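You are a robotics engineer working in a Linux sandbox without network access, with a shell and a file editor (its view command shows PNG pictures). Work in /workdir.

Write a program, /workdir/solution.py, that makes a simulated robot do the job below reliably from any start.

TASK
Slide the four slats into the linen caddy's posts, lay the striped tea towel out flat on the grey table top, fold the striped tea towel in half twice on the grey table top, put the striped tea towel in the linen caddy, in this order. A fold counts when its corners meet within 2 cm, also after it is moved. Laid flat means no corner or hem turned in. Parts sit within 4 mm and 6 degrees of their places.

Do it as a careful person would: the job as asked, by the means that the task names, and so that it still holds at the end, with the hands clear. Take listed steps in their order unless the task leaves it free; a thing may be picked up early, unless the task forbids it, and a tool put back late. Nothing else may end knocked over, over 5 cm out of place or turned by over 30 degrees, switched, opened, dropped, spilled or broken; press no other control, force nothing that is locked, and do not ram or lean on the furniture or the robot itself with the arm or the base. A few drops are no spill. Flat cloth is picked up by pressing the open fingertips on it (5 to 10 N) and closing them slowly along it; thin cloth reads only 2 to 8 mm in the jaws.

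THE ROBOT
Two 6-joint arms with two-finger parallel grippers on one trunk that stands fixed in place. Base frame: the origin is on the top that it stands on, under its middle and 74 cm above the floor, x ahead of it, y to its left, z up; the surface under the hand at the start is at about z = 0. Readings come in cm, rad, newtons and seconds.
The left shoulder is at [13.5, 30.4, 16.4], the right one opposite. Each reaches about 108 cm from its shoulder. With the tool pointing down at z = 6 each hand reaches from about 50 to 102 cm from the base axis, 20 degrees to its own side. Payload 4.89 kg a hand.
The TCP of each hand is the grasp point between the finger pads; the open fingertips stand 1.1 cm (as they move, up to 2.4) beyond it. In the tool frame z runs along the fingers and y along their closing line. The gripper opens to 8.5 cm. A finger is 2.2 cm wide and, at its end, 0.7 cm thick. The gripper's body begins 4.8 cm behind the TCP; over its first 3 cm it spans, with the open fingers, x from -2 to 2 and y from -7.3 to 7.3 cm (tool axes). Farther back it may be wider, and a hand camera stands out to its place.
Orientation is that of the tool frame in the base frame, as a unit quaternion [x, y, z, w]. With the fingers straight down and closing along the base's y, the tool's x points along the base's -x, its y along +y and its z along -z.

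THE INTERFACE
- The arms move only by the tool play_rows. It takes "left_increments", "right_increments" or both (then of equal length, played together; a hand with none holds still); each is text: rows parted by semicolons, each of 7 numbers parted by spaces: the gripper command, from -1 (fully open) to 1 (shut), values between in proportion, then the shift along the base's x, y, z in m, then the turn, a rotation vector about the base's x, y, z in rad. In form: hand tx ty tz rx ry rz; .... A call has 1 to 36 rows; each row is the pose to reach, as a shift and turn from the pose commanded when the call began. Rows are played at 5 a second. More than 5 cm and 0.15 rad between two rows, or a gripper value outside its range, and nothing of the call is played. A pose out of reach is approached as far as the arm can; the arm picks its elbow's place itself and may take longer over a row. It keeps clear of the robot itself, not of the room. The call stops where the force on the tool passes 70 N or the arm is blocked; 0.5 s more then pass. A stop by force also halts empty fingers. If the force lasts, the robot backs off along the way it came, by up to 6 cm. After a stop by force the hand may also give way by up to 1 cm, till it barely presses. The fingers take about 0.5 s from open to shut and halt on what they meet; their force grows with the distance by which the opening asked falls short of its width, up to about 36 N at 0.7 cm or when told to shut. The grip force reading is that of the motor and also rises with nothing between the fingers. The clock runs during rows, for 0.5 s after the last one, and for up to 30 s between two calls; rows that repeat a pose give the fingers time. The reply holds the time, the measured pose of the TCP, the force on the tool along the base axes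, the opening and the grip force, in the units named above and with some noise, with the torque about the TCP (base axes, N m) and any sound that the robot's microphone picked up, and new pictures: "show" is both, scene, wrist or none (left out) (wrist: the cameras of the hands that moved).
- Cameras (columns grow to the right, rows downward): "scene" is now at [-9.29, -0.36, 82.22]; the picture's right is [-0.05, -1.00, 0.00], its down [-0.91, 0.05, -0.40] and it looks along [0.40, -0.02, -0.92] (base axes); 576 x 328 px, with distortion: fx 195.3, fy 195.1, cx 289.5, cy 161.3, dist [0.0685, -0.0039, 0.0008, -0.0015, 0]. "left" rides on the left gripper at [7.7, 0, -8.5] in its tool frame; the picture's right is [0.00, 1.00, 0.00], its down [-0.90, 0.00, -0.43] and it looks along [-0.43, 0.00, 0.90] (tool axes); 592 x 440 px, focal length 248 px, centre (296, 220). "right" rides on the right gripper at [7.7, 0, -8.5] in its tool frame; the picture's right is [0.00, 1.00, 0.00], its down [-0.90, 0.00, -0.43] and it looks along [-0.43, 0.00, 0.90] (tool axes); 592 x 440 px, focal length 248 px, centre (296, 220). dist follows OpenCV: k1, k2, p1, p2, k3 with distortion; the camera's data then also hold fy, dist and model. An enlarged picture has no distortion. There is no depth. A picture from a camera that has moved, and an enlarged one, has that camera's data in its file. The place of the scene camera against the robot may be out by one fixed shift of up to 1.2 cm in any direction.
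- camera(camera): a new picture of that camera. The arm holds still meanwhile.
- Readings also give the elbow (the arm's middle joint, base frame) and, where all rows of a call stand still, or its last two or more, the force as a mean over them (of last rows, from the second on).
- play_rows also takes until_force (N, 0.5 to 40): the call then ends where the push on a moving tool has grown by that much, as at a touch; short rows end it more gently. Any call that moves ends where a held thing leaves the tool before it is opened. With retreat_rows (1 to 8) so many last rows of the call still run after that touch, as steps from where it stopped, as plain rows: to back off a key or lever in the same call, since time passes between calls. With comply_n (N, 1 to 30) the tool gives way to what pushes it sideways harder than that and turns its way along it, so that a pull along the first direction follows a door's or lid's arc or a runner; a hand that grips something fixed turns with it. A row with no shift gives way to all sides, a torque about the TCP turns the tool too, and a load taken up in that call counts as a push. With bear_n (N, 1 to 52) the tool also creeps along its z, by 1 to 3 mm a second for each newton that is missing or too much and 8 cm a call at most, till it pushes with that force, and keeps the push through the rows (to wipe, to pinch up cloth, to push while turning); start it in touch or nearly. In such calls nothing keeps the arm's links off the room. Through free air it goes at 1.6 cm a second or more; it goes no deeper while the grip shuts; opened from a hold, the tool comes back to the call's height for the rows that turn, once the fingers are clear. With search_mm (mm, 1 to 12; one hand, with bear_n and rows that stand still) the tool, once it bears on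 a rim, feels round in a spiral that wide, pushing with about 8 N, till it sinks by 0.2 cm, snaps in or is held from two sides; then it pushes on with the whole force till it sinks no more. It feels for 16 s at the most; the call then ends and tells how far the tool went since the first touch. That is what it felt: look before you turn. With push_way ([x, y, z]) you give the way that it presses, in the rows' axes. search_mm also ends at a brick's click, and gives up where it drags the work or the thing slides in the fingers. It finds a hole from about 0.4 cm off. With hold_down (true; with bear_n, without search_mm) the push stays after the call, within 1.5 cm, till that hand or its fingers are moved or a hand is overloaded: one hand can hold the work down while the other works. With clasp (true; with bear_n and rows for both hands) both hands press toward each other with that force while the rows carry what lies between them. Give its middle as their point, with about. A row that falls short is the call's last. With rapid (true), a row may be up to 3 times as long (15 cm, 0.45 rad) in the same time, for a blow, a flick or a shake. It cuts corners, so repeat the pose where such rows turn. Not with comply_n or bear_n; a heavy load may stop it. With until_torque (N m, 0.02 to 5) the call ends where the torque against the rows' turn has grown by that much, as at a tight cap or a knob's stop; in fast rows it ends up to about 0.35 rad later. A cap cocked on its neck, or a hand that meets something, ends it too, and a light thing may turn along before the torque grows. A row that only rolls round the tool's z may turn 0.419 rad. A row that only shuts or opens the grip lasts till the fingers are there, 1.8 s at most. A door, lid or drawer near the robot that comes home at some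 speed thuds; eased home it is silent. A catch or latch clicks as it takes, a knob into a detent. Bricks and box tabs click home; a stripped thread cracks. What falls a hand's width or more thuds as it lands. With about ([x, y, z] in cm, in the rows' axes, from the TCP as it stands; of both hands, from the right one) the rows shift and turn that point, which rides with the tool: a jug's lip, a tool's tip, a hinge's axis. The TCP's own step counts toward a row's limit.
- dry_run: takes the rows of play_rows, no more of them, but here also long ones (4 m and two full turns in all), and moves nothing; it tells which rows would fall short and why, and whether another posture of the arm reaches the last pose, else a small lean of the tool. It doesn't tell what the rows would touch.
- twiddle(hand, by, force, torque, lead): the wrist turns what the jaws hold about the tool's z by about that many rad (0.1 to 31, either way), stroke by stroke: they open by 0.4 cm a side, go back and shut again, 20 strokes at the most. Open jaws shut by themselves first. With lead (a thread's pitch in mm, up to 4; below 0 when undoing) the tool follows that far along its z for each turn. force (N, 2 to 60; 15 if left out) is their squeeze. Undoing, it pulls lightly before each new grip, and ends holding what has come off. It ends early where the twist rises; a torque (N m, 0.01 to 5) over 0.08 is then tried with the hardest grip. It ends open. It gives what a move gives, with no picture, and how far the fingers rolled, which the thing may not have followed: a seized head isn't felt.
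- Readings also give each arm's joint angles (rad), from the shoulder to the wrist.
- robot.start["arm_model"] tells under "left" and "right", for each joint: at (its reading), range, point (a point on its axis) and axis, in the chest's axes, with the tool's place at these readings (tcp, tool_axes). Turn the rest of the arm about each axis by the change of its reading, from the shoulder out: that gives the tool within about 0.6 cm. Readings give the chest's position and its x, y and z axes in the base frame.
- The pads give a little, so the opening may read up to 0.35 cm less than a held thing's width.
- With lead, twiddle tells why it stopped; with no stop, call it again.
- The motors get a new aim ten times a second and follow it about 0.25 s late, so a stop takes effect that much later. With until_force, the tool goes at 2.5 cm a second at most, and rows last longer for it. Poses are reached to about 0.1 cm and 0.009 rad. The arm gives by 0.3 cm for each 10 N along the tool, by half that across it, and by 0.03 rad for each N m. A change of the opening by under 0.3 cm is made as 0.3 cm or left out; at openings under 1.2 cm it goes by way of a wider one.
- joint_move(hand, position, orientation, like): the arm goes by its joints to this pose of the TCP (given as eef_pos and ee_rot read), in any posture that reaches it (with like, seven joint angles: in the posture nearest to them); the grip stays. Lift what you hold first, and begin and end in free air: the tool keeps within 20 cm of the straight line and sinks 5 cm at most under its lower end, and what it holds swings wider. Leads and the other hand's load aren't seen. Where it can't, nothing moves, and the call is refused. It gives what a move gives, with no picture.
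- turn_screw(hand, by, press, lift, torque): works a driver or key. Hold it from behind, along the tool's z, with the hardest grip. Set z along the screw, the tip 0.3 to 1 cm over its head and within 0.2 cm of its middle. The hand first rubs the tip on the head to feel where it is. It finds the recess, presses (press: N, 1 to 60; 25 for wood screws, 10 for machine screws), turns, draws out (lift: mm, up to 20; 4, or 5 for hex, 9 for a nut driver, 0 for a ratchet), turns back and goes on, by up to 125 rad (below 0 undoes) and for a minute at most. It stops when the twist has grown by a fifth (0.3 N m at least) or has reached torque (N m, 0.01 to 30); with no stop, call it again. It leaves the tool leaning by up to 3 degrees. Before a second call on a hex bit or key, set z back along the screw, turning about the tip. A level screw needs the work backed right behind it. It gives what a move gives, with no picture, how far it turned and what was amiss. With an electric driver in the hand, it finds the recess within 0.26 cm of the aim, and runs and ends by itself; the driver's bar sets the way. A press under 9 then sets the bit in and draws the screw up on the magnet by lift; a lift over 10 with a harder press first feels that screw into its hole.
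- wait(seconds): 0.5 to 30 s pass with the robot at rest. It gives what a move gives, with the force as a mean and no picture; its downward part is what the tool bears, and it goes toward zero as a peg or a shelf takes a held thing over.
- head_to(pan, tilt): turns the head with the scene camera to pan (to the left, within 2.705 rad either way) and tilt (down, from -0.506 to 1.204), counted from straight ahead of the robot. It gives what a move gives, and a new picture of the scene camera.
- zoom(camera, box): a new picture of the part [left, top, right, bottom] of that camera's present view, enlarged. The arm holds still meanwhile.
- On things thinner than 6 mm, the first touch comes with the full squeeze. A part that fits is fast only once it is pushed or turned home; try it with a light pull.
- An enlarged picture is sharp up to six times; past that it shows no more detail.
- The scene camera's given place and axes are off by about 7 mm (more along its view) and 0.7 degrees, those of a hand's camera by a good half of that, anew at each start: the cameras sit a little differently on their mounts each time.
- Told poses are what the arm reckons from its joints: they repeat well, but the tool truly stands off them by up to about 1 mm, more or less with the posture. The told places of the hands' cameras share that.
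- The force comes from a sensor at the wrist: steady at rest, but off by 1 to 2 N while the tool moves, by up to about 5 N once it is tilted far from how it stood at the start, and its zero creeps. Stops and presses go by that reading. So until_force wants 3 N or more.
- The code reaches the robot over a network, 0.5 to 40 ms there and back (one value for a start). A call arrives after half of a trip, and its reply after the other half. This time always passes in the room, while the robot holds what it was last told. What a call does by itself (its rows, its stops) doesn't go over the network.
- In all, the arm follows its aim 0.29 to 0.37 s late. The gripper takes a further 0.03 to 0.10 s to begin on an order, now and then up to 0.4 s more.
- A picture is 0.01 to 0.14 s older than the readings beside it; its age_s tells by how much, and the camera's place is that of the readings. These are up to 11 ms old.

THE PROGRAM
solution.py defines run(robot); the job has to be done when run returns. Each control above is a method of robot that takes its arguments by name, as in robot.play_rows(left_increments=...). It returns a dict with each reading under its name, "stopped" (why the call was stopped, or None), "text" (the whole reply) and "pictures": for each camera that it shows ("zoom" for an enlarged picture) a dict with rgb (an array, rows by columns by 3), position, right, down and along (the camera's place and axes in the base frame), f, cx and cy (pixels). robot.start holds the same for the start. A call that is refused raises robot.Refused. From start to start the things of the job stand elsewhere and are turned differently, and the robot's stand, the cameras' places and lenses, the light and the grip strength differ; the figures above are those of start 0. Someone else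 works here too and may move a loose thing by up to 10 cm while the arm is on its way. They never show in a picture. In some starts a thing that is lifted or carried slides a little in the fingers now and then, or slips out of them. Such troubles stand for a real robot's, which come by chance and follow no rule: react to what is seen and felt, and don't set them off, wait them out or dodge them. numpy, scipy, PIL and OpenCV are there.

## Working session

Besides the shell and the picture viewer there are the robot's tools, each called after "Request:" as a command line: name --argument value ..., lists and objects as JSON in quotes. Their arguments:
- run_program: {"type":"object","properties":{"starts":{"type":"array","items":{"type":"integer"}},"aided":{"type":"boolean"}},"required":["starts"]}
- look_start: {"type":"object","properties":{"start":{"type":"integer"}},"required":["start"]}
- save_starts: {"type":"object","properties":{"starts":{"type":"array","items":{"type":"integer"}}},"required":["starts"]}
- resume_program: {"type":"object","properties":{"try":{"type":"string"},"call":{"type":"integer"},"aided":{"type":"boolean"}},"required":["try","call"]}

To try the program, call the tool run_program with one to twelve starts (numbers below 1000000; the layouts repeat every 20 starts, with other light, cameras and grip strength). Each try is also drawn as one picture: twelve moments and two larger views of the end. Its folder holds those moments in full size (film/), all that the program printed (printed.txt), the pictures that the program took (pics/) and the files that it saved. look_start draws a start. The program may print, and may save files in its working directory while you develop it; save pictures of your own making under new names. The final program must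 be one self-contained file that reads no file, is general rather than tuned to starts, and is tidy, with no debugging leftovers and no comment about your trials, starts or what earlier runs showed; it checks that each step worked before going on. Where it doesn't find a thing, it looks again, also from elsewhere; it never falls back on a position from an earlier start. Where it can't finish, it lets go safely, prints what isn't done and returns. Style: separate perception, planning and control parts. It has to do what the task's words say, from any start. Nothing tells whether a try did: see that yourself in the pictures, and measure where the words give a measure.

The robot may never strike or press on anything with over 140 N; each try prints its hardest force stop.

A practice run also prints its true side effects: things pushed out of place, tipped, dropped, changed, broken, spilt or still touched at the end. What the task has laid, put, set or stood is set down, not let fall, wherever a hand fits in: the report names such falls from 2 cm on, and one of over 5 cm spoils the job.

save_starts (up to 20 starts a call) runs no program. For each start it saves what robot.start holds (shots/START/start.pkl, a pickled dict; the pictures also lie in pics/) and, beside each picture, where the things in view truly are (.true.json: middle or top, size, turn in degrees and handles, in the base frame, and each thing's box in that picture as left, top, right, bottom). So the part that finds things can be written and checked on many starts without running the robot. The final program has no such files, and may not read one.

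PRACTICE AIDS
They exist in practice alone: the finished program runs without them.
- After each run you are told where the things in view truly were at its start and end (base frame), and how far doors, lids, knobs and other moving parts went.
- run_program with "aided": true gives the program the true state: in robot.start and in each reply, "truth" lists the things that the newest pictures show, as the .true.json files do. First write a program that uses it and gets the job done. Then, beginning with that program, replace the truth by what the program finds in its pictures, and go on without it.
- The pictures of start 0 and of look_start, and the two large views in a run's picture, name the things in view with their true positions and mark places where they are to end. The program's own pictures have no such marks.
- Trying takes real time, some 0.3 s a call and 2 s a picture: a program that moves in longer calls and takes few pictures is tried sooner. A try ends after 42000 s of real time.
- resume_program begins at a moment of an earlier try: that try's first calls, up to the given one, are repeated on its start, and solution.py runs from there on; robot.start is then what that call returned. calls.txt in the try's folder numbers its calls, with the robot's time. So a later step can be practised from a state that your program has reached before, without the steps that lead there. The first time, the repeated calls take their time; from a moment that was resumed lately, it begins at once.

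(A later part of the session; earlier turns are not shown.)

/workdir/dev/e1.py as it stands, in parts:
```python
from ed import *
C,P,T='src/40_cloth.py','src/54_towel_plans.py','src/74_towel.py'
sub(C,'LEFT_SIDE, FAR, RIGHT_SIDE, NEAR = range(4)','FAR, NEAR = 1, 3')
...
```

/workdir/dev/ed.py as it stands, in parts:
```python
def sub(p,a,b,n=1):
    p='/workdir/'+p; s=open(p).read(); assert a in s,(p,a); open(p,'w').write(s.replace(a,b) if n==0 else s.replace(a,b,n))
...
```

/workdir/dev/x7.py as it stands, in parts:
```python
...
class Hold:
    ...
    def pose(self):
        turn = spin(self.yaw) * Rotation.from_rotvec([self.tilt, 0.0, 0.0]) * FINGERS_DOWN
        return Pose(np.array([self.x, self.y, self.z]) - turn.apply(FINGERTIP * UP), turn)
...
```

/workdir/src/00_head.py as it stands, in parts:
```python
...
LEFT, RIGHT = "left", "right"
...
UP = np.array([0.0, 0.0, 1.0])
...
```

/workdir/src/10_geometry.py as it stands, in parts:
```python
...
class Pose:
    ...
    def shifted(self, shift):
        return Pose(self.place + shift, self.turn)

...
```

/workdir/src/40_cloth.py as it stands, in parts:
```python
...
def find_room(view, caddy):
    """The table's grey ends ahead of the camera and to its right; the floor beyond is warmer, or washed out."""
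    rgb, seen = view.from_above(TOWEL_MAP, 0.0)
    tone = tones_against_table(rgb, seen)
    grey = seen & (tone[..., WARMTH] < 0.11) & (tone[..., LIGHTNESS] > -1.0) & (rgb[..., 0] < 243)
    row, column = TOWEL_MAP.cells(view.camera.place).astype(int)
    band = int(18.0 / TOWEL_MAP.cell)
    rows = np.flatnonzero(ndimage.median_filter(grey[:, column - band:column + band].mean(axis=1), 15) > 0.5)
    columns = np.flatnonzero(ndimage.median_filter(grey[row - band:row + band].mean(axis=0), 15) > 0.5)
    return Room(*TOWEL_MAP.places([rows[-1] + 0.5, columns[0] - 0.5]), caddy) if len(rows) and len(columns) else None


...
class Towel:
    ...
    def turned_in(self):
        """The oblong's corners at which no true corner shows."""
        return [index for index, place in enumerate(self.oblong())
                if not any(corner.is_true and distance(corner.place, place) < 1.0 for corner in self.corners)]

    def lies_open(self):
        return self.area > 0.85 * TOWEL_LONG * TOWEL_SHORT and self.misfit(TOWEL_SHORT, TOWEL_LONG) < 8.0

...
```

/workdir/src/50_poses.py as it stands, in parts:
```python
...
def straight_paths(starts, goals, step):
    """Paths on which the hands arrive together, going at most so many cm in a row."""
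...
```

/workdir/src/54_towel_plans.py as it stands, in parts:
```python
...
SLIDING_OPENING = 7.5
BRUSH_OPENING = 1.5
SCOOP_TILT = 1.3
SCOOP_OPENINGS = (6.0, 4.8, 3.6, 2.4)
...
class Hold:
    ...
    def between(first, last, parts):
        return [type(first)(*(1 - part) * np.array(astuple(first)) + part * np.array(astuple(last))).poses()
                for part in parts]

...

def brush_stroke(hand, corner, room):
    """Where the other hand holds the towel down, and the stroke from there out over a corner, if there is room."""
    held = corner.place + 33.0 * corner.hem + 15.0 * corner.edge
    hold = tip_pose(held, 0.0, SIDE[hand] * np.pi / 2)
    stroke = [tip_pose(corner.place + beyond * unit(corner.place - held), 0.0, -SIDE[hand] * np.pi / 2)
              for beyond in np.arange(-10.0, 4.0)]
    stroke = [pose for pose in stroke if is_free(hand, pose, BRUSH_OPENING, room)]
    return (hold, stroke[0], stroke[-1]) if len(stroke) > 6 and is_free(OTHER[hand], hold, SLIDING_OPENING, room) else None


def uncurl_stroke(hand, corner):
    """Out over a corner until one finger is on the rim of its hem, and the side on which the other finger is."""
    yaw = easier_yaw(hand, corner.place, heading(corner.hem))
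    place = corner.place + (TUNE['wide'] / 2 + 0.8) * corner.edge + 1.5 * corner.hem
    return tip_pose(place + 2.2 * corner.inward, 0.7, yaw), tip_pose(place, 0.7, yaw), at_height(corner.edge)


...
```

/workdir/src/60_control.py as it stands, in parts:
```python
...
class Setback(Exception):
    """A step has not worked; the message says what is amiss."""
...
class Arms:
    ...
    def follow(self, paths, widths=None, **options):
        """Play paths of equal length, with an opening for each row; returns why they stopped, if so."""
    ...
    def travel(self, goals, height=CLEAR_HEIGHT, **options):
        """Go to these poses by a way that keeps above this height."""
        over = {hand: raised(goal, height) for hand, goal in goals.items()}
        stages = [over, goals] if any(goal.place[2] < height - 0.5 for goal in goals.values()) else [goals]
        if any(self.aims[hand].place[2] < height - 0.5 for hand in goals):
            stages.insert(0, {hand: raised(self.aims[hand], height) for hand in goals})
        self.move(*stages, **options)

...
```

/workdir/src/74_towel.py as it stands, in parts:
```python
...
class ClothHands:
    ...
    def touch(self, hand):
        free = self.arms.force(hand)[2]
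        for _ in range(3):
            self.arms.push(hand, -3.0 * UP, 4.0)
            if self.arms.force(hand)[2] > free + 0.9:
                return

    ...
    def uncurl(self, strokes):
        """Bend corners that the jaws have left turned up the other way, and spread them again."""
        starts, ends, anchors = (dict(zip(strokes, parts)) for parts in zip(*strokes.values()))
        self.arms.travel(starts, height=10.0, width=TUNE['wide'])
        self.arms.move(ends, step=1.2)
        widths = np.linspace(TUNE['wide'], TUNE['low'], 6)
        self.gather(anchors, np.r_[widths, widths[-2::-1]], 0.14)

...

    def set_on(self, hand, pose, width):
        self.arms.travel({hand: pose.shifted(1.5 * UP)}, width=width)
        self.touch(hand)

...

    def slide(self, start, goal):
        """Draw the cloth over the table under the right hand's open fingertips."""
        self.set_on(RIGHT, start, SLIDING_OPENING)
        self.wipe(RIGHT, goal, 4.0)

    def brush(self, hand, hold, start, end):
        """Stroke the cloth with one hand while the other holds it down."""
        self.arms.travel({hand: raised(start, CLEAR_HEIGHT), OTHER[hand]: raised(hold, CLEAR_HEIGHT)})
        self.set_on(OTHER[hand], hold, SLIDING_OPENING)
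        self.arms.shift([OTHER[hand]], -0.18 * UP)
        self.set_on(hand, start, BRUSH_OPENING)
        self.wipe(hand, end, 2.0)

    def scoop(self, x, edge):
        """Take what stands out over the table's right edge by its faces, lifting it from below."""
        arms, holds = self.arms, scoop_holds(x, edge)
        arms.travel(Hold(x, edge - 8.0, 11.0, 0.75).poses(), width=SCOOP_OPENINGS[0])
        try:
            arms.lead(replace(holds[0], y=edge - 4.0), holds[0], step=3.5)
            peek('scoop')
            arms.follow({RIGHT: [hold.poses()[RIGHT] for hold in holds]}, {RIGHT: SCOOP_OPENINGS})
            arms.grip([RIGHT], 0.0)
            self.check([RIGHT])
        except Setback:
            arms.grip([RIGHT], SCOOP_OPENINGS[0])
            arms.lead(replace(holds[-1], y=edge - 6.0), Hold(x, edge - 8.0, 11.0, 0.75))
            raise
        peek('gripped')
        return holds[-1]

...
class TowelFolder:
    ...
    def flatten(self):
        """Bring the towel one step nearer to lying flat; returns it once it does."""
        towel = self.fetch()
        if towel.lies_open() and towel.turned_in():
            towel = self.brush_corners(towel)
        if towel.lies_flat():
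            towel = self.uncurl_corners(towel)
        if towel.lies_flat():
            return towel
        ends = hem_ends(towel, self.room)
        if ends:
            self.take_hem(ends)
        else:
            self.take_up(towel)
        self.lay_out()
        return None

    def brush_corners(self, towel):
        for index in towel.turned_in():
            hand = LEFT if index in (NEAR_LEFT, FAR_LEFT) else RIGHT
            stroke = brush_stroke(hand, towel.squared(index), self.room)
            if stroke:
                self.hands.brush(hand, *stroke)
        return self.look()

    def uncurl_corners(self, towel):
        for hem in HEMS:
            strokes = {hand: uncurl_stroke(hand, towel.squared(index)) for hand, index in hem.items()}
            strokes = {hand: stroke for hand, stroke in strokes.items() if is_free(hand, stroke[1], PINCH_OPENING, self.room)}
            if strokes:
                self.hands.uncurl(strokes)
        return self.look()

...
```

```bash
cd /workdir && cat src/50_poses.py src/60_control.py dev/harness.py dev/common.py dev/y7.py
```

```text
# ======================================================================================
# Planning: poses and paths of the hands
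# ======================================================================================

def hand_pose(place, yaw, pitch=0.0):
    """Fingers down, the camera looking toward yaw; a positive pitch makes it look more steeply."""
    return Pose(np.array(place, float), spin(yaw) * Rotation.from_rotvec([0.0, pitch, 0.0]) * FINGERS_DOWN)


def viewpoint(target, yaw, pitch, stand_off):
    """The pose from which a hand's camera sees the target beside the fingers."""
    turn = hand_pose(target, yaw, pitch).turn
    return Pose(target - turn.apply(stand_off * CLEAR_SIGHT + CAMERA_PLACE), turn)


def tip_reach(width):
    """How far the fingertips stand beyond the TCP at this opening."""
    return FINGERTIP - 0.0243 * max(width - 1.07, 0.0) ** 2


def finger_skin(width):
    """Points on the fingers, in the tool frame; they get thicker toward the gripper's body."""
    heights = np.linspace(0.0, 7.0, 15)
    thickness = np.interp(heights, [2.0, 3.7, 5.0], [0.8, 1.5, 3.1])
    return np.array([[x * FINGER_HALF_WIDTH, side * (width / 2 + part * thick), tip_reach(width) - height]
                     for height, thick in zip(heights, thickness)
                     for x, side, part in itertools.product((-1, 0, 1), (-1, 1), np.linspace(0, 1, 6))])


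def arm_heading(hand, place):
    offset = np.asarray(place)[:2] - ARM_BASE[hand]
    return heading(offset) + SIDE[hand] * np.arcsin(min(WRIST_OFFSET / np.linalg.norm(offset), 1.0))


def wrist_angle(hand, place, yaw):
    return wrap(yaw - arm_heading(hand, place))


def easier_yaw(hand, place, yaw):
    """Of the two yaws with the same closing line, the one that twists the wrist less."""
    return yaw if abs(wrist_angle(hand, place, yaw)) <= np.pi / 2 else wrap(yaw + np.pi)


def reach_to_spare(hand, place):
    """How much farther out a hand could go at this height, with its fingers down."""
    stretched = np.sqrt(max(ARM_LENGTH ** 2 - (place[2] + 7.0) ** 2, 0.0)) + 10.0
    return np.hypot(stretched, WRIST_OFFSET) - distance(place[:2], ARM_BASE[hand])


def within_reach(hand, place):
    return distance(place[:2], ARM_BASE[hand]) > LEAST_REACH and reach_to_spare(hand, place) > 1.5


def yaw_and_lean(hand, pose):
    """A hand's turn as a yaw inside the wrist's range and a lean."""
    turn = pose.turn * FINGERS_DOWN.inv()
    yaw = 2 * np.arctan2(*turn.as_quat()[2:])
    yaw = arm_heading(hand, pose.place) + wrist_angle(hand, pose.place, yaw)
    return np.r_[yaw, (spin(-yaw) * turn).as_rotvec()]


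def eased(rows):
    """Fractions of a way that speed up and slow down, and never step farther than 1 / rows."""
    ramp = np.array([0.2, 0.5, 0.8] if rows > 3 else [0.5] if rows > 1 else [])
    steps = np.r_[ramp, np.ones(max(int(np.ceil(rows - 2 * ramp.sum())), 1)), ramp[::-1]]
    return np.cumsum(steps) / steps.sum()


def straight_paths(starts, goals, step):
    """Paths on which the hands arrive together, going at most so many cm in a row."""
    turns = {hand: (yaw_and_lean(hand, starts[hand]), yaw_and_lean(hand, goals[hand])) for hand in goals}
    rows = max(max(distance(starts[hand].place, goals[hand].place), 32 * distance(*turns[hand])) for hand in goals)
    paths = {hand: [] for hand in goals}
    for part, (hand, (first, last)) in itertools.product(eased(rows / step), turns.items()):
        yaw, *lean = first + part * (last - first)
        place = starts[hand].place + part * (goals[hand].place - starts[hand].place)
        paths[hand].append(Pose(place, spin(yaw) * Rotation.from_rotvec(lean) * FINGERS_DOWN))
    return paths


def paths_through(starts, stages, step):
    paths = {hand: [] for hand in stages[0]}
    for before, stage in zip([starts, *stages], stages):
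        for hand, path in straight_paths(before, stage, step).items():
            paths[hand] += path
    return paths


def raised(pose, height):
    return pose.shifted(max(height - pose.place[2], 0.0) * UP)


# ======================================================================================
# Control
# ======================================================================================

MOST_ROWS = 36
CLEAR_HEIGHT = 13.0


class Setback(Exception):
    """A step has not worked; the message says what is amiss."""


def keep_trying(step, recover, tries, failure):
    """Repeat a step until it returns something, and recover from each setback on the way."""
    for _ in range(tries):
        try:
            outcome = step()
            if outcome:
                return outcome
        except Setback as setback:
            print(f"Setback: {setback}")
            for _ in range(2):
                with suppress(Setback):
                    recover()
                    break
    raise Setback(failure)


class Arms:
    """Moves the two hands and keeps track of what they were last told."""

    def __init__(self, robot):
        self.robot = robot
        self.reading = robot.start
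        self.aims = {hand: self.pose(hand) for hand in HANDS}
        self.widths = {hand: min(self.opening(hand), FULL_OPENING) for hand in HANDS}

    def pose(self, hand):
        return Pose(np.array(self.reading[f"{hand}_eef_pos"]), Rotation.from_quat(self.reading[f"{hand}_ee_rot"]))

    def force(self, hand):
        return np.array(self.reading[f"{hand}_wrist_force"])

    def torque(self, hand):
        return np.array(self.reading[f"{hand}_wrist_torque"])

    def opening(self, hand):
        return float(self.reading[f"{hand}_opening"])

    def row(self, hand, pose, width):
        aim = self.aims[hand]
        numbers = [1 - 2 * width / FULL_OPENING, *(pose.place - aim.place) / 100,
                   *(pose.turn * aim.turn.inv()).as_rotvec()]
        return " ".join(f"{number:.5f}" for number in numbers)

    def follow(self, paths, widths=None, **options):
        """Play paths of equal length, with an opening for each row; returns why they stopped, if so."""
        count = len(next(iter(paths.values())))
        widths = {hand: [self.widths[hand]] * count for hand in paths} | (widths or {})
        for first in range(0, count, MOST_ROWS):
            rows = range(first, min(first + MOST_ROWS, count))
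            texts = {f"{hand}_increments": "; ".join(self.row(hand, path[k], widths[hand][k]) for k in rows)
                     for hand, path in paths.items()}
            try:
                self.reading = self.robot.play_rows(**texts, **options)
            except self.robot.Refused as refusal:
                raise Setback(f"a move was refused: {refusal}") from refusal
            stopped = self.reading["stopped"] or ("out of reach" in self.reading["text"] and "a pose is out of reach")
            for hand, path in paths.items():
                self.aims[hand] = self.pose(hand) if stopped else path[rows[-1]]
                self.widths[hand] = widths[hand][rows[-1]]
            if stopped:
                return stopped
        return None

    def complete(self, paths, width):
        widths = None if width is None else {hand: [width] * len(path) for hand, path in paths.items()}
        stopped = self.follow(paths, widths)
        if stopped:
            raise Setback(stopped)

    def move(self, *stages, step=4.5, width=None):
        """Go straight to each set of poses in turn."""
        self.complete(paths_through(self.aims, stages, step), width)

    def lead(self, *stances, step=2.5, width=None):
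        """Take up each of these stances in turn."""
        self.complete(stance_paths([stances[0].of(self.aims), *stances], step), width)

    def travel(self, goals, height=CLEAR_HEIGHT, **options):
        """Go to these poses by a way that keeps above this height."""
        over = {hand: raised(goal, height) for hand, goal in goals.items()}
        stages = [over, goals] if any(goal.place[2] < height - 0.5 for goal in goals.values()) else [goals]
        if any(self.aims[hand].place[2] < height - 0.5 for hand in goals):
            stages.insert(0, {hand: raised(self.aims[hand], height) for hand in goals})
        self.move(*stages, **options)

    def trim(self, hand, goal):
        """Take out what is left between a hand and its goal."""
        for _ in range(3):
            pose = self.pose(hand)
            if distance(pose.place[:2], goal.place[:2]) < 0.03 and (pose.turn * goal.turn.inv()).magnitude() < 0.003:
                break
            self.aims[hand] = pose
            self.move({hand: goal})

    def shift(self, hands, shift, step=4.5):
        self.move({hand: self.aims[hand].shifted(shift) for hand in hands}, step=step)

    def grip(self, hands, width):
        self.follow({hand: [self.aims[hand]] for hand in hands}, {hand: [width] for hand in hands})

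    def rest(self, seconds=0.5):
        self.reading = self.robot.wait(seconds=seconds)

    def push(self, hand, shift, force, step=0.3):
        """Go slowly until the push has grown by this force; tells whether it did."""
        start = self.aims[hand]
        parts = np.linspace(0, 1, int(np.ceil(np.linalg.norm(shift) / step)) + 1)[1:]
        stopped = self.follow({hand: [start.shifted(part * np.asarray(shift)) for part in parts]}, until_force=force)
        if stopped:
            self.aims[hand] = start.shifted(unit(shift) * ((self.pose(hand).place - start.place) @ unit(shift)))
        return bool(stopped)


class Cameras:
    """Takes enlarged pictures, corrected for how each hand camera truly sits on its mount."""

    def __init__(self, robot, arms):
        self.robot = robot
        self.arms = arms
        self.whole = {name: View.of(picture) for name, picture in robot.start["pictures"].items()}
        self.corrections = {name: np.zeros(6) for name in self.whole}

    def look(self, name, points):
        """A picture of the part of the camera's view that holds these points."""
        whole = self.whole[name]
        if name in HANDS:
            mount = Pose(CAMERA_PLACE, Rotation.from_matrix(CAMERA_AXES.T))
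            whole = replace(whole, camera=self.arms.pose(name) * mount)
        pixels = whole.pixels(points)
        low = np.clip(pixels.min(axis=0) - 8, 0, whole.size - 100)
        high = np.clip(pixels.max(axis=0) + 8, low + 60, whole.size)
        reply = self.robot.zoom(camera=name, box=[int(edge) for edge in (*low, *high)])
        return View.of(reply["pictures"]["zoom"]).remounted(self.corrections[name])


# ---------------- development harness ----------------
import pickle, time, sys, traceback, os
np.set_printoptions(precision=2, suppress=True, linewidth=200)
_LOG = open('log.txt', 'w', buffering=1)
def log(*a): print(*a, file=_LOG)
class Spy:
    def __init__(s, robot):
        s._r = robot; s.start = robot.start; s.Refused = robot.Refused; s.n = 0; s.last = robot.start; s.truth = robot.start.get('truth')
    def __getattr__(s, name):
        f = getattr(s._r, name)
        def call(**kw):
            who = '/'.join(fr.name for fr in traceback.extract_stack()[:-1] if fr.filename == traceback.extract_stack()[-1].filename and fr.name not in ('run', 'follow', 'traced', '<listcomp>', '<dictcomp>', '<genexpr>', '<lambda>'))[-48:]
            try: r = f(**kw)
            except Exception as e:
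                log('REFUSED', who, name, repr(e)[:300]); raise
            s.n += 1
            if 'clock' in r:
                s.last = r
                hs = [h for h in HANDS if h + '_increments' in kw] or (HANDS if name != 'dry_run' else [])
                log('#%d t=%.1f %s' % (s.n, r['clock'], who), *['| %s %s y%.1f F%s T%s op%s' % (h[0], r[h + '_eef_pos'], np.degrees(wrap(Pose(0, Rotation.from_quat(r[h + '_ee_rot'])).yaw + np.pi)), r[h + '_wrist_force'], r[h + '_wrist_torque'], r[h + '_opening']) for h in hs], ('STOP ' + r['stopped'][:90]) if r['stopped'] else '')
                extra = [l for l in r['text'].split('\n') if not l.startswith(('clock', 'left_', 'right_', 'chest', 'head', 'stopped', 'left joints', 'right joints'))]
                if extra: log('  NOTE', *extra)
            for cam, pic in (r.get('pictures') or {}).items():
                s.truth = r.get('truth')
                pickle.dump(dict(pic=pic, cam=kw.get('camera'), who=who, truth=s.truth, last={k: v for k, v in s.last.items() if k not in ('pictures', 'text', 'truth')}), open('snap_%03d.pkl' % s.n, 'wb'))
                log('#%d PIC %s %s' % (s.n, kw.get('camera'), who), *[(t['own_corners'], t['lies_open'], t['top_z']) for t in s.truth or [] if 'own_corners' in t and SHOW_TOWEL])
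            return r
        return call
SHOW_TOWEL = False
def brief(x):
    if isinstance(x, Pose): return 'P(%s y%.2f)' % (x.place.round(2), np.degrees(x.yaw))
    if isinstance(x, Body): return 'B' + brief(x.pose) + str(np.degrees(x.pose.turn.as_euler('ZYX'))[1:].round(1))
    if isinstance(x, Fit): return 'Fit(%s a=%.2f n=%d)' % (brief(x.body), x.agreement, sum(m.expected for m in x.matches))
    if isinstance(x, dict): return '{' + ', '.join('%s: %s' % (k, brief(v)) for k, v in x.items()) + '}'
    if isinstance(x, (list, tuple)): return '[' + ', '.join(brief(v) for v in x[:8]) + ']'
    if isinstance(x, np.ndarray): return str(x.round(2).tolist()) if x.size <= 16 else 'arr%s' % (x.shape,)
    if isinstance(x, (float, np.floating)): return '%.3f' % x
    if x is None or isinstance(x, (str, int, bool, np.bool_)): return str(x)
    if hasattr(x, '__dataclass_fields__') and not isinstance(x, (View, EdgeMatches, Grid)): return type(x).__name__ + '(' + ', '.join(brief(getattr(x, k)) for k in x.__dataclass_fields__) + ')'
    return type(x).__name__
def trace(owner, *names):
    for name in names:
        f = globals().get(name) if owner is None else getattr(owner, name, None)
        if f is None: continue
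        def make(f, name):
            def traced(*a, **k):
                t = time.process_time()
                try: r = f(*a, **k)
                except Setback as e:
                    log('  !', name, 'SETBACK', e); raise
                log('  >', name, brief(r)[:600], '(%.1fs)' % (time.process_time() - t)); return r
            return traced
        if owner is None: globals()[name] = make(f, name)
        else: setattr(owner, name, make(f, name))
def prepared(robot):
    spy = Spy(robot)
    if set(spy.start.get('pictures') or {}) != {'scene', 'left', 'right'} or 'left_eef_pos' not in spy.start:
        st = dict(spy.wait(seconds=0.5)); st['pictures'] = {c: spy.camera(camera=c)['pictures'][c] for c in ('left', 'right', 'scene')}; st['truth'] = spy.truth; spy.start = st
    return spy
def seed():
    import re
    return int(re.findall(r'start(\d+)', os.getcwd())[-1])
SHOW_TOWEL = True
N = int(os.path.basename(os.getcwd())[:3])
trace(None, 'find_room', 'hem_ends', 'first_hold', 'second_hold', 'overhang_in'); trace(ClothHands, 'tighten', 'pinch')
def describe(t, tag):
    log('TOWEL', tag, 'area %.2f' % (t.area / TOWEL_LONG / TOWEL_SHORT), 'size', t.size(), 'uneven %.1f' % t.unevenness(), 'oblong', t.oblong().round(1).tolist(), [(c.place.round(1).tolist(), round(float(c.score), 2)) for c in t.corners if c.score > 0.3]); return t
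_look = TowelFolder.glance
def overview(self, *a):
    t = _look(self, *a); return t and describe(t, '')
def look(self, *a): return overview(self, *a)
TowelFolder.glance = look
def true_corners(robot):
    return np.array([t['own_corners'] for t in robot.truth if 'own_corners' in t][0])
def true_overhang(view, room, x):
    c = true_corners(SPY[0]); c = c[(c[:, 1] < room.right + 2) & (c[:, 2] < 4)]
    if not len(c): return 2.8
    o = np.sign(room.right - c[:, 1]) * np.hypot(room.right - c[:, 1], 1.1 * np.minimum(c[:, 2] - 0.1, 0))
    log('TEST overhang', o); return o.mean()
def peek(tag=''):
    s = SPY[0]; p = np.array(s.last['right_eef_pos']); log('TEST', tag, Hold.of({RIGHT: Pose(p, Rotation.from_quat(s.last['right_ee_rot']))}).poses()[RIGHT].outward(FINGERTIP * UP), s.last['right_opening'])
    SPY[1].look('scene', np.r_[block(p - [3, 0, 0], (15, 18), 0), [p + [0, 0, 5]]])
SPY = []
def run(robot):
    try: go(robot)
    except Setback as e: print('FAILED', e)
def begin(robot):
    robot = prepared(robot); SPY.append(robot); arms = Arms(robot); cams = Cameras(robot, arms); watch = CaddyWatch(arms, cams)
    SPY.append(cams)
    return arms, cams, watch, TowelFolder(arms, cams, watch)
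def stage(name): log('STAGE', name, SPY[0].n)
T0 = time.time()
class TooSlow(Exception): pass
def peek(tag=''):
    s = SPY[0]; p = np.array(s.last['right_eef_pos']); tip = Pose(p, Rotation.from_quat(s.last['right_ee_rot'])).outward(FINGERTIP * UP); log('TEST', tag, tip, s.last['right_opening'])
    if tag in ('hanging', 'wall', 'in'): SPY[1].look('scene', np.r_[block(p, (15, 18), 0), [p + [0, 0, 5]]])
    else: SPY[1].look(RIGHT, SPY[1].arms.pose(RIGHT).outward(block((-1, 0), (8, 7), 0.1) + [0, 0, 3]))
_brush = TowelFolder.brush_corners
def brush_corners(self, t):
    before = t.turned_in(); t = _brush(self, t); log('BRUSH', before, t.turned_in(), t.lies_flat()); return t
TowelFolder.brush_corners = brush_corners
def go(robot):
    arms, cams, watch, f = begin(robot)
    watch.get_bearings()
    for h in HANDS: log('CORR', h, *cams.corrections[h])
    fitter = SlatFitter(arms, cams, watch); fitter.fit_all(); log('CADDY', *watch.caddy.pose.place, watch.caddy.pose.yaw); stage('slats')
    if seed() % 4 == 0: arms.travel({LEFT: hand_pose(at_height(watch.caddy.pose.place, 14), 0.0)}); log('PRESS', fitter.press_home(slots(watch.caddy)[0]))
    fetch = f.fetch
    def timed(*a):
        if time.time() - T0 > 50 * 60: raise TooSlow()
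        return fetch(*a)
    f.fetch = timed
    for k in range(3):
        TUNE.clear(); TUNE.update(aside=[4.7, 5.4][(seed() + k) % 2], over=1.5, stow_aside=[3.0, 3.9][(seed() // 2 + k) % 2], low=1.3, wide=[3.6, 3.9][(seed() // 4 + k) % 2])
        log('TEST', TUNE)
        try:
            t = f.spread(); stage('flat')
            t = f.fold_lengthwise(t); stage('fold1')
            t = f.fold_across(t); stage('fold2')
            t = f.stow(t); t and describe(t, 'caddy'); stage('stowed')
        except Setback as e:
            print('ROUND FAILED', e); log('SETBACK', e); f.let_go()
        except TooSlow:
            return
        if time.time() - T0 > 40 * 60: return
```

```bash
cd /workdir && ls dev | tr '\n' ' ' && grep -l "CORR" dev/*.py && cat dev/y6.py dev/ed.py dev/t25.py dev/lg.sh && grep -H "STAGE flat\|find_room" runs/067_start*/log.txt | cut -c1-150
```

```text
base0.py base10.py base11.py base12.py base6.py base7.py base8.py base9.py common.py e.py e1.py e2.py e3.py e4.py e5.py e6.py e7.py e8.py ed.py harness.py lg.sh lib.py looks.py lp.sh mont.py peeks.py rep.py sh.sh slatlog.py smoke.py smoke6.py smoke7.py t1.py t10.py t11.py t12.py t13.py t14.py t15.py t16.py t17.py t18.py t19.py t2.py t20.py t21.py t22.py t23.py t24.py t25.py t26.py t27.py t28.py t29.py t3.py t30.py t31.py t32.py t33.py t34.py t35.py t36.py t4.py t5.py t6.py t7.py t8.py t9.py x1.py x2.py x3.py x4.py x5.py x6.py x7.py x8.py y1.py y2.py y3.py y4.py y5.py y6.py y7.py z1.py dev/base10.py
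dev/base11.py
dev/base12.py
dev/base7.py
dev/base8.py
dev/base9.py
dev/looks.py
dev/t12.py
dev/t31.py
dev/x5.py
dev/x7.py
dev/y1.py
dev/y2.py
dev/y3.py
dev/y4.py
dev/y5.py
dev/y6.py
dev/y7.py
T0 = time.time()
def knead(f, towel, pair, rng):
    kind = ['hem', 'diag', 'edge', 'edge', 'diag'][rng.integers(5)]
    width = dict(hem=3.6, edge=3.6, diag=2.5)[kind]
    closure = [1.2, 2.0][rng.integers(2)] * (0.65 if kind == 'diag' else 1)
    dwell = [0, 12][rng.integers(2)]
    strokes, anchors, over = {}, {}, {}
    for hand, k in pair.items():
        c = towel.squared(k)
        way, aside = dict(hem=(c.hem, 1.3 * c.edge), edge=(c.edge, 1.5 * c.hem), diag=(c.inward, 0.0))[kind]
        o = [0.5, 0.8, 1.1][rng.integers(3)] + 0.1 * (kind == 'diag')
        yaw = easier_yaw(hand, c.place, heading(left_of(way)))
        end = c.place + (width / 2 + o) * way + aside
        stroke = [tip_pose(end + 2.2 * c.inward, 0.7, yaw), tip_pose(end, 0.7, yaw)]
        if is_free(hand, stroke[1], width, f.room): strokes[hand] = stroke; anchors[hand] = at_height(way); over[k] = o
    if not strokes: return
    log('KNEAD', dict(kind=kind, closure=closure, dwell=dwell, over=over, sq={k: towel.squared(k).place.round(2).tolist() for k in over}))
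    f.hands.brush(strokes, width)
    widths = np.linspace(width, width - closure, int(closure / 0.38) + 1)
    f.hands.gather(anchors, np.r_[widths, [widths[-1]] * dwell, widths[-2::-1]], 0.14)
def go(robot):
    arms, cams, watch, f = begin(robot)
    rng = np.random.default_rng(seed())
    arms.grip(HANDS, 2.2)
    watch.search(); watch.calibrate(RIGHT)
    for h in HANDS: log('CORR', h, *cams.corrections[h])
    log('CADDY', *watch.caddy.pose.place, watch.caddy.pose.yaw)
    while time.time() - T0 < 42 * 60:
        try:
            t = f.look()
            if t.lies_open() and np.abs(t.size() - [TOWEL_SHORT, TOWEL_LONG] * 2).max() < 3.5:
                for _ in range(3):
                    c = true_corners(SPY[0]); z = np.array([c[np.argmin(np.linalg.norm(c[:, :2] - o, axis=1)), 2] for o in t.oblong()])
                    pair = {LEFT: int(np.argmax(z[:2])), RIGHT: 2 + int(np.argmax(z[2:]))}
                    pair = {h: k for h, k in pair.items() if z[k] > 0.6}
                    if len(pair) < (1 if _ == 0 else 2): break
                    knead(f, t, pair, rng); t = f.look(); log('FLAT', t.lies_flat())
            ends = hem_ends(t, f.room)
            f.take_hem(ends) if ends else f.take_up(t)
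            f.lay_out()
        except Setback as e:
            print('ROUND FAILED', e); log('SETBACK', e); f.let_go()
def sub(p,a,b,n=1):
    p='/workdir/'+p; s=open(p).read(); assert a in s,(p,a); open(p,'w').write(s.replace(a,b) if n==0 else s.replace(a,b,n))
def between(p,a,b,new):
    p='/workdir/'+p; s=open(p).read(); i=s.index(a); j=s.index(b,i) if b else len(s); open(p,'w').write(s[:i]+new+s[j:])
def append(p,t): open('/workdir/'+p,'a').write(t)
import sys; sys.path.insert(0,'/workdir/dev')
from rep import *
for run in sorted(glob.glob('/workdir/runs/'+sys.argv[1]+'*')):
    for S in rounds(run):
        if 'fold2' not in S: continue
        i=S['i']; q=S['fold2'][0][i]; d=S['fold1'][0][i]
        print(run[23:],[S['tune'].get(k) for k in sys.argv[2:]],'flat z',S['flat'][0][i][:,2],'L',(d[0]-d[1])[:2],'R',(d[3]-d[2])[:2],'f2',f(q-q[0]*[1,1,0]),'3D %.1f 2D %.1f'%(sp(q),sp(q[:,:2])))
#!/bin/bash
# lg.sh run from to
awk -v a=$2 -v b=$3 '/^#/{n=substr($1,2)+0} n>=a&&n<=b' /workdir/runs/$1/log.txt | grep -v "peek" | sed 's/ T\[[^]]*\]//g; s/stopped in row//; s/the force on the tool changed.*//' | cut -c1-${4:-210}
runs/067_start109/log.txt:  > find_room None (0.1s)
runs/067_start109/log.txt:  > find_room None (0.1s)
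runs/067_start109/log.txt:  > find_room None (0.1s)
runs/067_start109/log.txt:  > find_room None (0.1s)
runs/067_start109/log.txt:  > find_room None (0.1s)
runs/067_start109/log.txt:  > find_room Room(61.675, -71.025, BP([40.36  7.38 -0.  ] y-0.17)[0. 0.]) (0.1s)
runs/067_start109/log.txt:STAGE flat 585
runs/067_start120/log.txt:  > find_room Room(66.625, -60.675, BP([49.28 16.61 -0.  ] y7.24)[-0.  0.]) (0.1s)
runs/067_start120/log.txt:STAGE flat 314
runs/067_start121/log.txt:  > find_room Room(66.775, -70.875, BP([46.24  8.   -0.  ] y0.75)[0. 0.]) (0.1s)
runs/067_start121/log.txt:STAGE flat 211
runs/067_start121/log.txt:STAGE flat 441
runs/067_start122/log.txt:  > find_room Room(66.775, -70.575, BP([46.89  7.58 -0.  ] y0.47)[-0.  0.]) (0.1s)
runs/067_start123/log.txt:  > find_room Room(66.775, -70.725, BP([46.8  8.1 -0. ] y-1.05)[-0.  0.]) (0.1s)
runs/067_start123/log.txt:STAGE flat 212
runs/067_start123/log.txt:STAGE flat 498
runs/067_start124/log.txt:  > find_room Room(71.725, -60.675, BP([54.29 16.79 -0.  ] y2.47)[-0. -0.]) (0.1s)
runs/067_start124/log.txt:STAGE flat 362
runs/067_start125/log.txt:  > find_room Room(66.625, -70.575, BP([45.49  7.56 -0.  ] y-0.02)[-0.  0.]) (0.1s)
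runs/067_start125/log.txt:STAGE flat 230
runs/067_start126/log.txt:  > find_room Room(66.625, -71.025, BP([45.4   7.21 -0.  ] y0.03)[0. 0.]) (0.1s)
runs/067_start126/log.txt:STAGE flat 277
runs/067_start126/log.txt:STAGE flat 452
runs/067_start127/log.txt:  > find_room None (0.1s)
runs/067_start127/log.txt:  > find_room None (0.1s)
runs/067_start127/log.txt:  > find_room Room(61.675, -70.725, BP([40.3   7.58 -0.  ] y-0.07)[-0.  0.]) (0.1s)
runs/067_start130/log.txt:  > find_room Room(66.775, -70.725, BP([45.47  7.42 -0.  ] y-0.13)[-0.  0.]) (0.1s)
runs/067_start130/log.txt:STAGE flat 212
runs/067_start130/log.txt:STAGE flat 471
runs/067_start131/log.txt:  > find_room Room(66.625, -70.575, BP([45.42  7.41 -0.  ] y-0.05)[0. 0.]) (0.1s)
runs/067_start131/log.txt:STAGE flat 405
runs/067_start132/log.txt:  > find_room Room(71.575, -70.875, BP([50.42  7.49 -0.  ] y-0.04)[-0.  0.]) (0.1s)
runs/067_start132/log.txt:STAGE flat 216
runs/067_start132/log.txt:STAGE flat 441
```

```bash
cd /workdir && cat src/70_survey.py && sed -n 155,200p old/src_v1/74_towel.py
```

```text
# ======================================================================================
# The job: keeping track of the caddy
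# ======================================================================================

OUT_OF_SIGHT = {LEFT: hand_pose([58.0, 30.0, 36.0], 0.0), RIGHT: hand_pose([58.0, -12.0, 36.0], 0.0)}
OUT_OF_THE_WAY = {LEFT: hand_pose([48.0, 54.0, 30.0], 0.0), RIGHT: hand_pose([48.0, -42.0, 30.0], 0.0)}
FAR_ASIDE = OUT_OF_THE_WAY | {RIGHT: hand_pose([48.0, -66.0, 30.0], 0.0)}
WORK_AREA = block((45.0, -3.0), (30.0, 62.0), POST_TOP)


class CaddyWatch:
    """Knows where the caddy is, which of its sides are filled, and where the loose slats are."""

    def __init__(self, arms, cameras):
        self.arms, self.cameras = arms, cameras
        self.caddy = None
        self.filled = set()
        self.loose = []

    def get_bearings(self):
        """Find the caddy and calibrate both hand cameras on it."""
        self.arms.grip(HANDS, SLAT_OPENING)
        self.search()
        for hand in HANDS:
            self.calibrate(hand)
        return self.caddy

    def stand_back(self):
        self.arms.travel(OUT_OF_THE_WAY)

    def seated(self, caddy=None):
        return [slots(caddy or self.caddy)[side] for side in sorted(self.filled)]

    def overview(self):
        self.arms.travel(OUT_OF_SIGHT)
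        return self.cameras.look("scene", WORK_AREA)

    def view_from(self, hand, pose, points):
        self.arms.travel(OUT_OF_THE_WAY | {hand: pose})
        self.arms.rest()
        return self.cameras.look(hand, points)

    def search(self):
        """Find the caddy roughly: from the head, or failing that from a hand."""
        caddy = spot_caddy(self.overview())
        for y in (10.0, 35.0, -15.0):
            caddy = caddy or spot_caddy(self.view_from(LEFT, viewpoint([45.0, y, 0.0], 0.0, 0.1, 46.0), WORK_AREA))
        if caddy is None:
            raise Setback("the caddy is not to be seen")
        self.caddy = self.turned_like_before(caddy)

    def turned_like_before(self, caddy):
        before = self.caddy.pose.yaw if self.caddy else 0.0
        return caddy.at(Pose(caddy.pose.place, spin(before + wrap(caddy.pose.yaw - before, np.pi))))

    def surroundings(self):
        return self.caddy.pose.outward(block((0.0, 0.0), CADDY_HALF + 2.5, POST_TOP))

    def sighting(self, view, freedom, least=0.75):
        """The caddy fitted to a picture, from where it was or else from where it is spotted."""
        for spot in (lambda _: self.caddy, spot_caddy):
            guess = spot(view)
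            if guess is not None:
                guess = self.turned_like_before(guess)
                fit = fit_body([view], guess, freedom, [*self.seated(guess), *self.loose])
                if fit.agreement > least:
                    return fit
        return None

    def viewpoints(self, hand):
        """Poses round the caddy from which this hand sees it; those farther aside come first."""
        for aside, yaw, side in itertools.product((15.0, 6.0), (0.0, -np.pi / 2, -np.pi / 4), (1, -1)):
            yaw *= SIDE[hand]
            pose = viewpoint(self.caddy.pose.place + at_height(side * aside * left_of(direction(yaw)), 3.0), yaw, 0.1, 36.0)
            if within_reach(hand, pose.place) and distance(pose.place, OUT_OF_THE_WAY[OTHER[hand]].place) > 20.0:
                yield pose

    def calibrate(self, hand):
        """Look at the caddy from several sides to learn how this hand's camera is mounted."""
        correction = self.cameras.corrections[hand] = np.zeros(6)
        views = [self.view_from(hand, pose, self.surroundings()) for pose in itertools.islice(self.viewpoints(hand), 4)]
        for least in (0.5, 0.75):
            fits = [self.sighting(view.remounted(correction), NEARLY_ON_TABLE, least) for view in views]
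            sightings = [replace(fit.matches[0], view=view) for view, fit in zip(views, fits) if fit]
            correction, caddy, error = calibrate(sightings, self.caddy)
        if len(sightings) < 3 or error > 0.6:
            raise Setback(f"the {hand} camera's views of the caddy don't agree")
        self.cameras.corrections[hand], self.caddy = correction, caddy

    def measure(self, hand=LEFT, aside=0.0):
        """Look at the caddy from above and take its place from that."""
        for _ in range(2):
            pose = viewpoint(self.caddy.pose.place + [0.0, aside, 3.0], 0.0, 0.1, 38.0)
            view = self.view_from(hand, pose, self.surroundings())
            fit = self.sighting(view, ON_TABLE)
            if fit:
                self.caddy = fit.body
                return view
            self.search()
        raise Setback("the caddy can't be made out clearly")

    def check_slats(self):
        """Measure the caddy and forget every slat that isn't where it should be."""
        view = self.measure(aside=5.0)
        for side in sorted(self.filled):
            slot = slots(self.caddy)[side]
            others = [self.caddy, *self.loose, *(slots(self.caddy)[other] for other in self.filled - {side})]
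            fit = fit_body([view], slot, ON_TABLE / 20, others, 5)
            if fit.agreement < 0.5 or not fit.body.pose.near(slot.pose, SLAT_THICKNESS + 0.2, 0.1):
                self.filled.remove(side)
        if self.loose:
            view = self.cameras.look(LEFT, np.concatenate([slat.corners() for slat in self.loose]))
            fits = [fit_body([view], slat, ON_TABLE / 10, self.beside(slat), 5) for slat in self.loose]
            self.loose = [slat for slat, fit in zip(self.loose, fits) if fit.agreement > 0.5]

    def beside(self, slat):
        return [self.caddy, *self.seated(), *(other for other in self.loose if other is not slat)]

    def missing(self):
        """The lengths of the slats that aren't accounted for."""
        return set(Counter(map(slat_length, slots(self.caddy))) - Counter(map(slat_length, self.seated() + self.loose)))

    def inspect(self, place, yaw):
        """Look for slats round a place, from above it and from both sides of this direction."""
        middle, yaw = at_height(place, 2.0), easier_yaw(LEFT, place, yaw)
        poses = [viewpoint(middle + at_height(aside * left_of(direction(yaw))), yaw, 0.1, 40.0)
                 for aside in np.linspace(-18.0, 18.0, 13)]
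        poses = [pose for pose in poses if within_reach(LEFT, pose.place)]
        if len(poses) < 5:
            return
        above = min(poses[2:-2], key=lambda pose: distance(pose.place, middle))
        views = [self.view_from(LEFT, pose, block(place, (18.0, 18.0), POST_TOP))
                 for pose in (poses[0], above, poses[-1])]
        while self.missing():
            found = find_slats(views, middle, self.caddy, self.seated() + self.loose, self.missing())
            known = len(self.filled) + len(self.loose)
            for slat in found:
                sides = {side for side, slot in enumerate(slots(self.caddy)) if sits_in(slat, slot)}
                self.filled |= sides
                self.loose += [] if sides or slat_length(slat) not in self.missing() else [slat]
            if len(self.filled) + len(self.loose) == known:
                break

    def take_stock(self, last_seen=None):
        """Account for all four slats, looking first where one was last seen and then everywhere."""
        self.check_slats()
        if self.missing() and last_seen is not None:
            self.inspect(last_seen.place, last_seen.yaw)
        if self.missing():
            known = [*self.seated(), *self.loose]
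            patches = spot_green(self.overview())
            patches.sort(key=lambda patch: any(slat.gap([at_height(patch[0], 3.0)]) < 3.0 for slat in known))
            for place, yaw in patches:
                if self.missing():
                    self.inspect(place, yaw)
        if not nearby:
            raise Setback("the corner to fold on is not to be seen")
        return max(nearby, key=lambda point: point @ outward) + 0.15 * outward

    def fold_over(self, expected, way, number):
        """Bring the raised edge down on the two corners that lie about there."""
        arms = self.arms
        arms.rest()
        self.check_hold(HANDS)
        along = unit(expected[LEFT] - expected[RIGHT])
        targets = {hand: self.corner_near(hand, expected[hand], unit(way + SIDE[hand] * along)) for hand in HANDS}
        arms.follow(sweeping_paths(arms.aims, fold_releases(targets, way, TUNE['fold_z'][number], TUNE['flap'][number]), TUNE['fold_bend'], 2.0))
        self.check_hold(HANDS)
        self.release(HANDS, TUNE['fold_open'], TUNE['fold_sweep'] * way)

    def fold_length(self, towel):
        """Raise the left end, which draws the right end within reach of both hands, and lay it on that."""
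        arms, corners = self.arms, towel.oblong()
        pinches = edge_pinches({LEFT: corners[FAR_LEFT], RIGHT: corners[NEAR_LEFT]}, towel.middle)
        spacing = distance(*(pose.place for pose in pinches.values()))
        crease = np.array([spread_middle(self.room)[0], self.room.left - 3.5])
        self.pinch(pinches)
        arms.move(*(held_apart(crease + [0.0, y], spacing, z, -np.pi / 2) for y, z in ((0.0, 30.0), (-1.0, 20.0))), step=2.5)
        expected = {hand: crease + [SIDE[hand] * TOWEL_SHORT / 2, -TOWEL_LONG / 2] for hand in HANDS}
        self.fold_over(expected, np.array([0.0, -1.0]), 0)

    def fold_width(self, towel):
        """Lay the near hems on the far ones."""
        arms, corners = self.arms, towel.oblong()
        way = unit(corners[FAR_LEFT] + corners[FAR_RIGHT] - corners[NEAR_LEFT] - corners[NEAR_RIGHT])
        self.pinch(edge_pinches({LEFT: corners[NEAR_LEFT], RIGHT: corners[NEAR_RIGHT]}, towel.middle))
        arms.shift(HANDS, at_height(12.0 * way, 10.5), step=2.0)
        self.fold_over({LEFT: corners[FAR_LEFT], RIGHT: corners[FAR_RIGHT]}, way, 1)

    def stow(self, towel):
        """Carry the folded towel by its hems, turn it lengthwise to the caddy and lay it in."""
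        arms, corners, caddy = self.arms, towel.oblong(), self.watch.caddy.pose
        pinches = edge_pinches({LEFT: corners[FAR_LEFT], RIGHT: corners[FAR_RIGHT]}, towel.middle, {RIGHT: TUNE['stow_aside']})
        left, right = (pinches[hand].place[:2] for hand in HANDS)
        spacing, first_turn = distance(left, right), heading(left - right) - np.pi / 2
        turn = wrap(caddy.yaw, np.pi) + np.pi / 2
        way, middle = direction(turn), caddy.place[:2] + (TUNE['stow_aside'] - PINCH_ASIDE) / 2 * left_of(direction(turn))
        self.pinch(pinches, PINCH_OPENING + 0.6)
        start = (left + right) / 2 - 10.0 * direction(first_turn)
        arms.move(*(held_apart(start, spacing, z, first_turn) for z in (14.0, 24.0)), step=2.0)
        self.check_hold(HANDS)
```

```bash
cd /workdir && rm -rf old/src_v8 && cp -r src old/src_v8 && cd dev && cat > e.py <<'EOF'
from ed import *
T='src/74_towel.py'; P='src/54_towel_plans.py'
between(T,'    def set_on(self','    def scoop(self','''    def slide(self, start, goal):
        """Draw the cloth over the table under the right hand's open fingertips."""
        arms = self.arms
        arms.travel({RIGHT: start.shifted(1.5 * UP)}, width=SLIDING_OPENING)
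        self.touch(RIGHT)
        goal = goal.shifted((arms.aims[RIGHT].place[2] - goal.place[2]) * UP)
        stopped = arms.follow(straight_paths(arms.aims, {RIGHT: goal}, 2.0), bear_n=4.0)
        arms.aims[RIGHT] = arms.pose(RIGHT)
        if stopped:
            raise Setback(stopped)

''')
between(T,'    def brush_corners','    def uncurl_corners','')
sub(T,'''        if towel.lies_open() and towel.turned_in():
            towel = self.brush_corners(towel)
''','')
between(P,'def brush_stroke','def uncurl_stroke','')
sub(P,'BRUSH_OPENING = 1.5\n','')
sub(P,"TUNE['wide']","PINCH_OPENING")
sub(T,"TUNE['wide']","PINCH_OPENING",0)
sub(T,"TUNE['low']","1.3")
sub('src/40_cloth.py','grey[row - band:row + band]','grey[max(row - band, 0):row + band]')
EOF
python3 e.py && cat base12.py x7.py | head -60; cat rep.py t27.py t30.py
```

```text
SHOW_TOWEL = True
N = int(os.path.basename(os.getcwd())[:3])
@dataclass(frozen=True)
class Rail:
    middle: np.ndarray
    spacing: float
    height: float
    turn: float = 0.0
    lean: float = 0.0
    @staticmethod
    def between(poses):
        left, right = (poses[hand].outward(FINGERTIP * UP) for hand in HANDS)
        lean = np.mean([np.arccos(min(-poses[hand].turn.apply(UP)[2], 1.0)) for hand in HANDS])
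        return Rail((left + right)[:2] / 2, distance(left, right), (left + right)[2] / 2, wrap(heading(left - right) - np.pi / 2), lean)
    def poses(self):
        tips = {hand: at_height(self.middle + SIDE[hand] * self.spacing / 2 * left_of(direction(self.turn)), self.height) for hand in HANDS}
        return {hand: hand_pose(tip, self.turn - SIDE[hand] * np.pi / 2, -self.lean).nudged(np.r_[-FINGERTIP * UP, 0, 0, 0]) for hand, tip in tips.items()}
    def numbers(self):
        return np.r_[self.middle, self.spacing, self.height, self.turn, self.lean]
    def moved(self, back, height):
        return replace(self, middle=self.middle + back * direction(self.turn), height=height)
def rail_paths(rails, step):
    stages = []
    for a, b in zip(rails, rails[1:]):
        change = b.numbers() - a.numbers()
        rows = max(np.linalg.norm(change[:4]) + abs(change[4]) * a.spacing / 2, 32 * np.abs(change[4:]).sum()) / step
        for part in eased(rows):
            x, y, *rest = a.numbers() + part * change
            stages.append(Rail(np.array([x, y]), *rest).poses())
    return {hand: [stage[hand] for stage in stages] for hand in HANDS}
def describe(t, tag):
    log('TOWEL', tag, 'area %.2f' % (t.area / 1350), 'size', t.size(), 'uneven %.1f' % t.unevenness(), 'oblong', t.oblong().round(1).tolist()); return t
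_look = TowelFolder.look
TowelFolder.look = lambda self, *a: describe(_look(self, *a), '')
def peek(self, hands=HANDS):
    for h in hands: self.cameras.look(h, self.arms.pose(h).outward(block((1, 0), (4, 8), 0.1) + [0, 0, 3]))
def scene(self):
    m = Rail.between(self.arms.aims); self.cameras.look('scene', block(m.middle, (22, 26), m.height + 4))
def carry(self, *rails, step=2.5):
    s = self.arms.follow(rail_paths([Rail.between(self.arms.aims), *rails], step))
    if s: raise Setback(s)
    self.check_hold(HANDS)
def run(robot):
    try: go(robot)
    except Setback as e: print('FAILED', e)
def setup(robot):
    robot = prepared(robot); arms = Arms(robot); cams = Cameras(robot, arms); watch = CaddyWatch(arms, cams)
    cams.corrections[LEFT] = np.array([0.1855311370001148, 0.6363435080982724, -0.09748756785998249, -0.00168070632743552, 0.004189659541022817, -0.0069116379815663785])
    cams.corrections[RIGHT] = np.array([0.19112100426210593, -0.241395678374685, 0.28310448218549716, -0.0007959129251565775, 0.00205269980932993, 0.003400883933600777])
    watch.caddy = caddy_body(Pose(np.array([46.42, 8.08, 0]), spin(np.radians(0.83))))
    if seed() == 2:
        cams.corrections[LEFT] = np.array([0.13554866676066388, -0.049106308005222296, -0.3200754148910142, 0.0006797379406269778, 0.005971330252512671, 0.001101897146836067])
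        cams.corrections[RIGHT] = np.array([0.06415596591885174, 0.1032520377822253, -0.3943691659255608, 0.00035289282853893857, -0.0025488754512740836, -0.000725277284488535])
        watch.caddy = caddy_body(Pose(np.array([46.91, 7.62, 0]), spin(np.radians(0.47))))
    f = TowelFolder(arms, cams, watch); f.room = Room(67.14, -71.05, watch.caddy)
    for h in HANDS: log('CORR', h, *cams.corrections[h])
    log(P); return f
def quick(f): return describe(Towel.seen_in(f.cameras.look(RIGHT, block((47.0, -36.0), (28.0, 40.0), 0.0)), f.room), '')
def touch(arms, h):
    free = arms.force(h)[2]
import glob,re,ast,numpy as np,sys
np.set_printoptions(precision=1,suppress=True,linewidth=200)
def rounds(run):
    R=[];S={};c=None;ob=None;tag=None;tune=None;n=0;looks=0
    for l in open(run+'/log.txt'):
        m=re.search(r'^#(\d+) PIC .*?(\(\[\[.*\))$',l.strip())
        if m:
            c=np.array(ast.literal_eval(m.group(2))[0]); n=int(m.group(1))
            if tag: S[('s_' if 'fold2' in S else '')+tag[0]]=(c,tag[1],n); tag=None
        if l.startswith('TOWEL'): ob=np.array(ast.literal_eval(re.search(r'oblong (\[\[.*?\]\])',l).group(1))); looks+=1
        if l.startswith('TEST {'): S={'tune':ast.literal_eval(l[5:])}; R.append(S); looks=0
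        m=re.match(r'TEST (\w+) \[(.*?)\]',l)
        if m: tag=(m.group(1),np.array(m.group(2).split(),float))
        if l.startswith('STAGE'):
            S[l.split()[1]]=(c,ob,n)
            if 'flat' in l: S['looks']=looks; S['i']=[int(np.argmin(np.linalg.norm(c[:,:2]-o,axis=1))) for o in ob]
    return R
def sp(q): return np.linalg.norm(q[:,None]-q,axis=-1).max()
f=lambda a:' '.join('(%.1f %.1f %.1f)'%tuple(p) for p in np.atleast_2d(a))
if __name__=='__main__':
  for run in sorted(glob.glob('/workdir/runs/'+sys.argv[1]+'*')):
    for S in rounds(run):
        if 'fold1' not in S: print(run[23:],'--'); continue
        i=S['i']; o=run[23:]
        for k in sys.argv[2:]:
            if k=='tune': o+=' '+str(list(S[k].values()))
            elif k=='looks': o+=' looks %d'%S[k]
            elif k not in S: continue
            elif k=='fold1': d=S[k][0][i]; o+=' face%d L%s R%s'%(i[0]%2,f(d[0]-d[1]),f(d[3]-d[2]))
            else:
                q=S[k][0][i]; ref=S[k][1] if S[k][1].ndim==1 else q[0]*[1,1,0]; o+=' |%s#%d %.1f %s'%(k,S[k][2],sp(q),f(q-ref))
        print(o)
import sys; sys.path.insert(0,'/workdir/dev')
from rep import *
for run in sorted(glob.glob('/workdir/runs/'+sys.argv[1]+'*')):
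    for S in rounds(run):
        if 'stowed' not in S: continue
        i=S['i']; print(run[14:], list(S['tune'].values()))
        for k in sys.argv[2:]:
            if k in S: d=S[k][0][i]; print('   %-9s #%d'%(k,S[k][2]),'%.1f'%sp(d),f(d-(S[k][1] if S[k][1].ndim==1 else d[0]*[1,1,0])))
import sys; sys.path.insert(0,'/workdir/dev')
from looks import *
from rep import rounds,sp,f
ims=[];names=[]
for run in sorted(glob.glob('/workdir/runs/'+sys.argv[1]+'*')):
    b=os.path.basename(run)
    for S in rounds(run):
        if sys.argv[-1] not in S: continue
        for k in sys.argv[2:]:
            r=rec(b,S[k][2]); 
            if k in('fold1','fold2','stowed'):
                m=S[k][1].mean(0); g=Grid((m[0]-15,m[1]-15),(m[0]+15,m[1]+15),30/190) if k!='fold1' else Grid((m[0]-26,m[1]-26),(m[0]+26,m[1]+26),52/190)
                im=View.of(r['pic']).remounted(corr(b).get(r['cam'],np.zeros(6))).from_above(g,.5)[0][::-1,::-1,::-1].astype(np.uint8).copy()
            else: im=cv2.resize(r['pic']['rgb'][...,::-1],(190,190),interpolation=cv2.INTER_AREA)
            ims.append(im); names.append(run[-3:]+k+' %.1f'%sp(S[k][0]))
mont(ims,8//len(sys.argv[2:])*len(sys.argv[2:]),'/workdir/v/a.png',1,names)
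```

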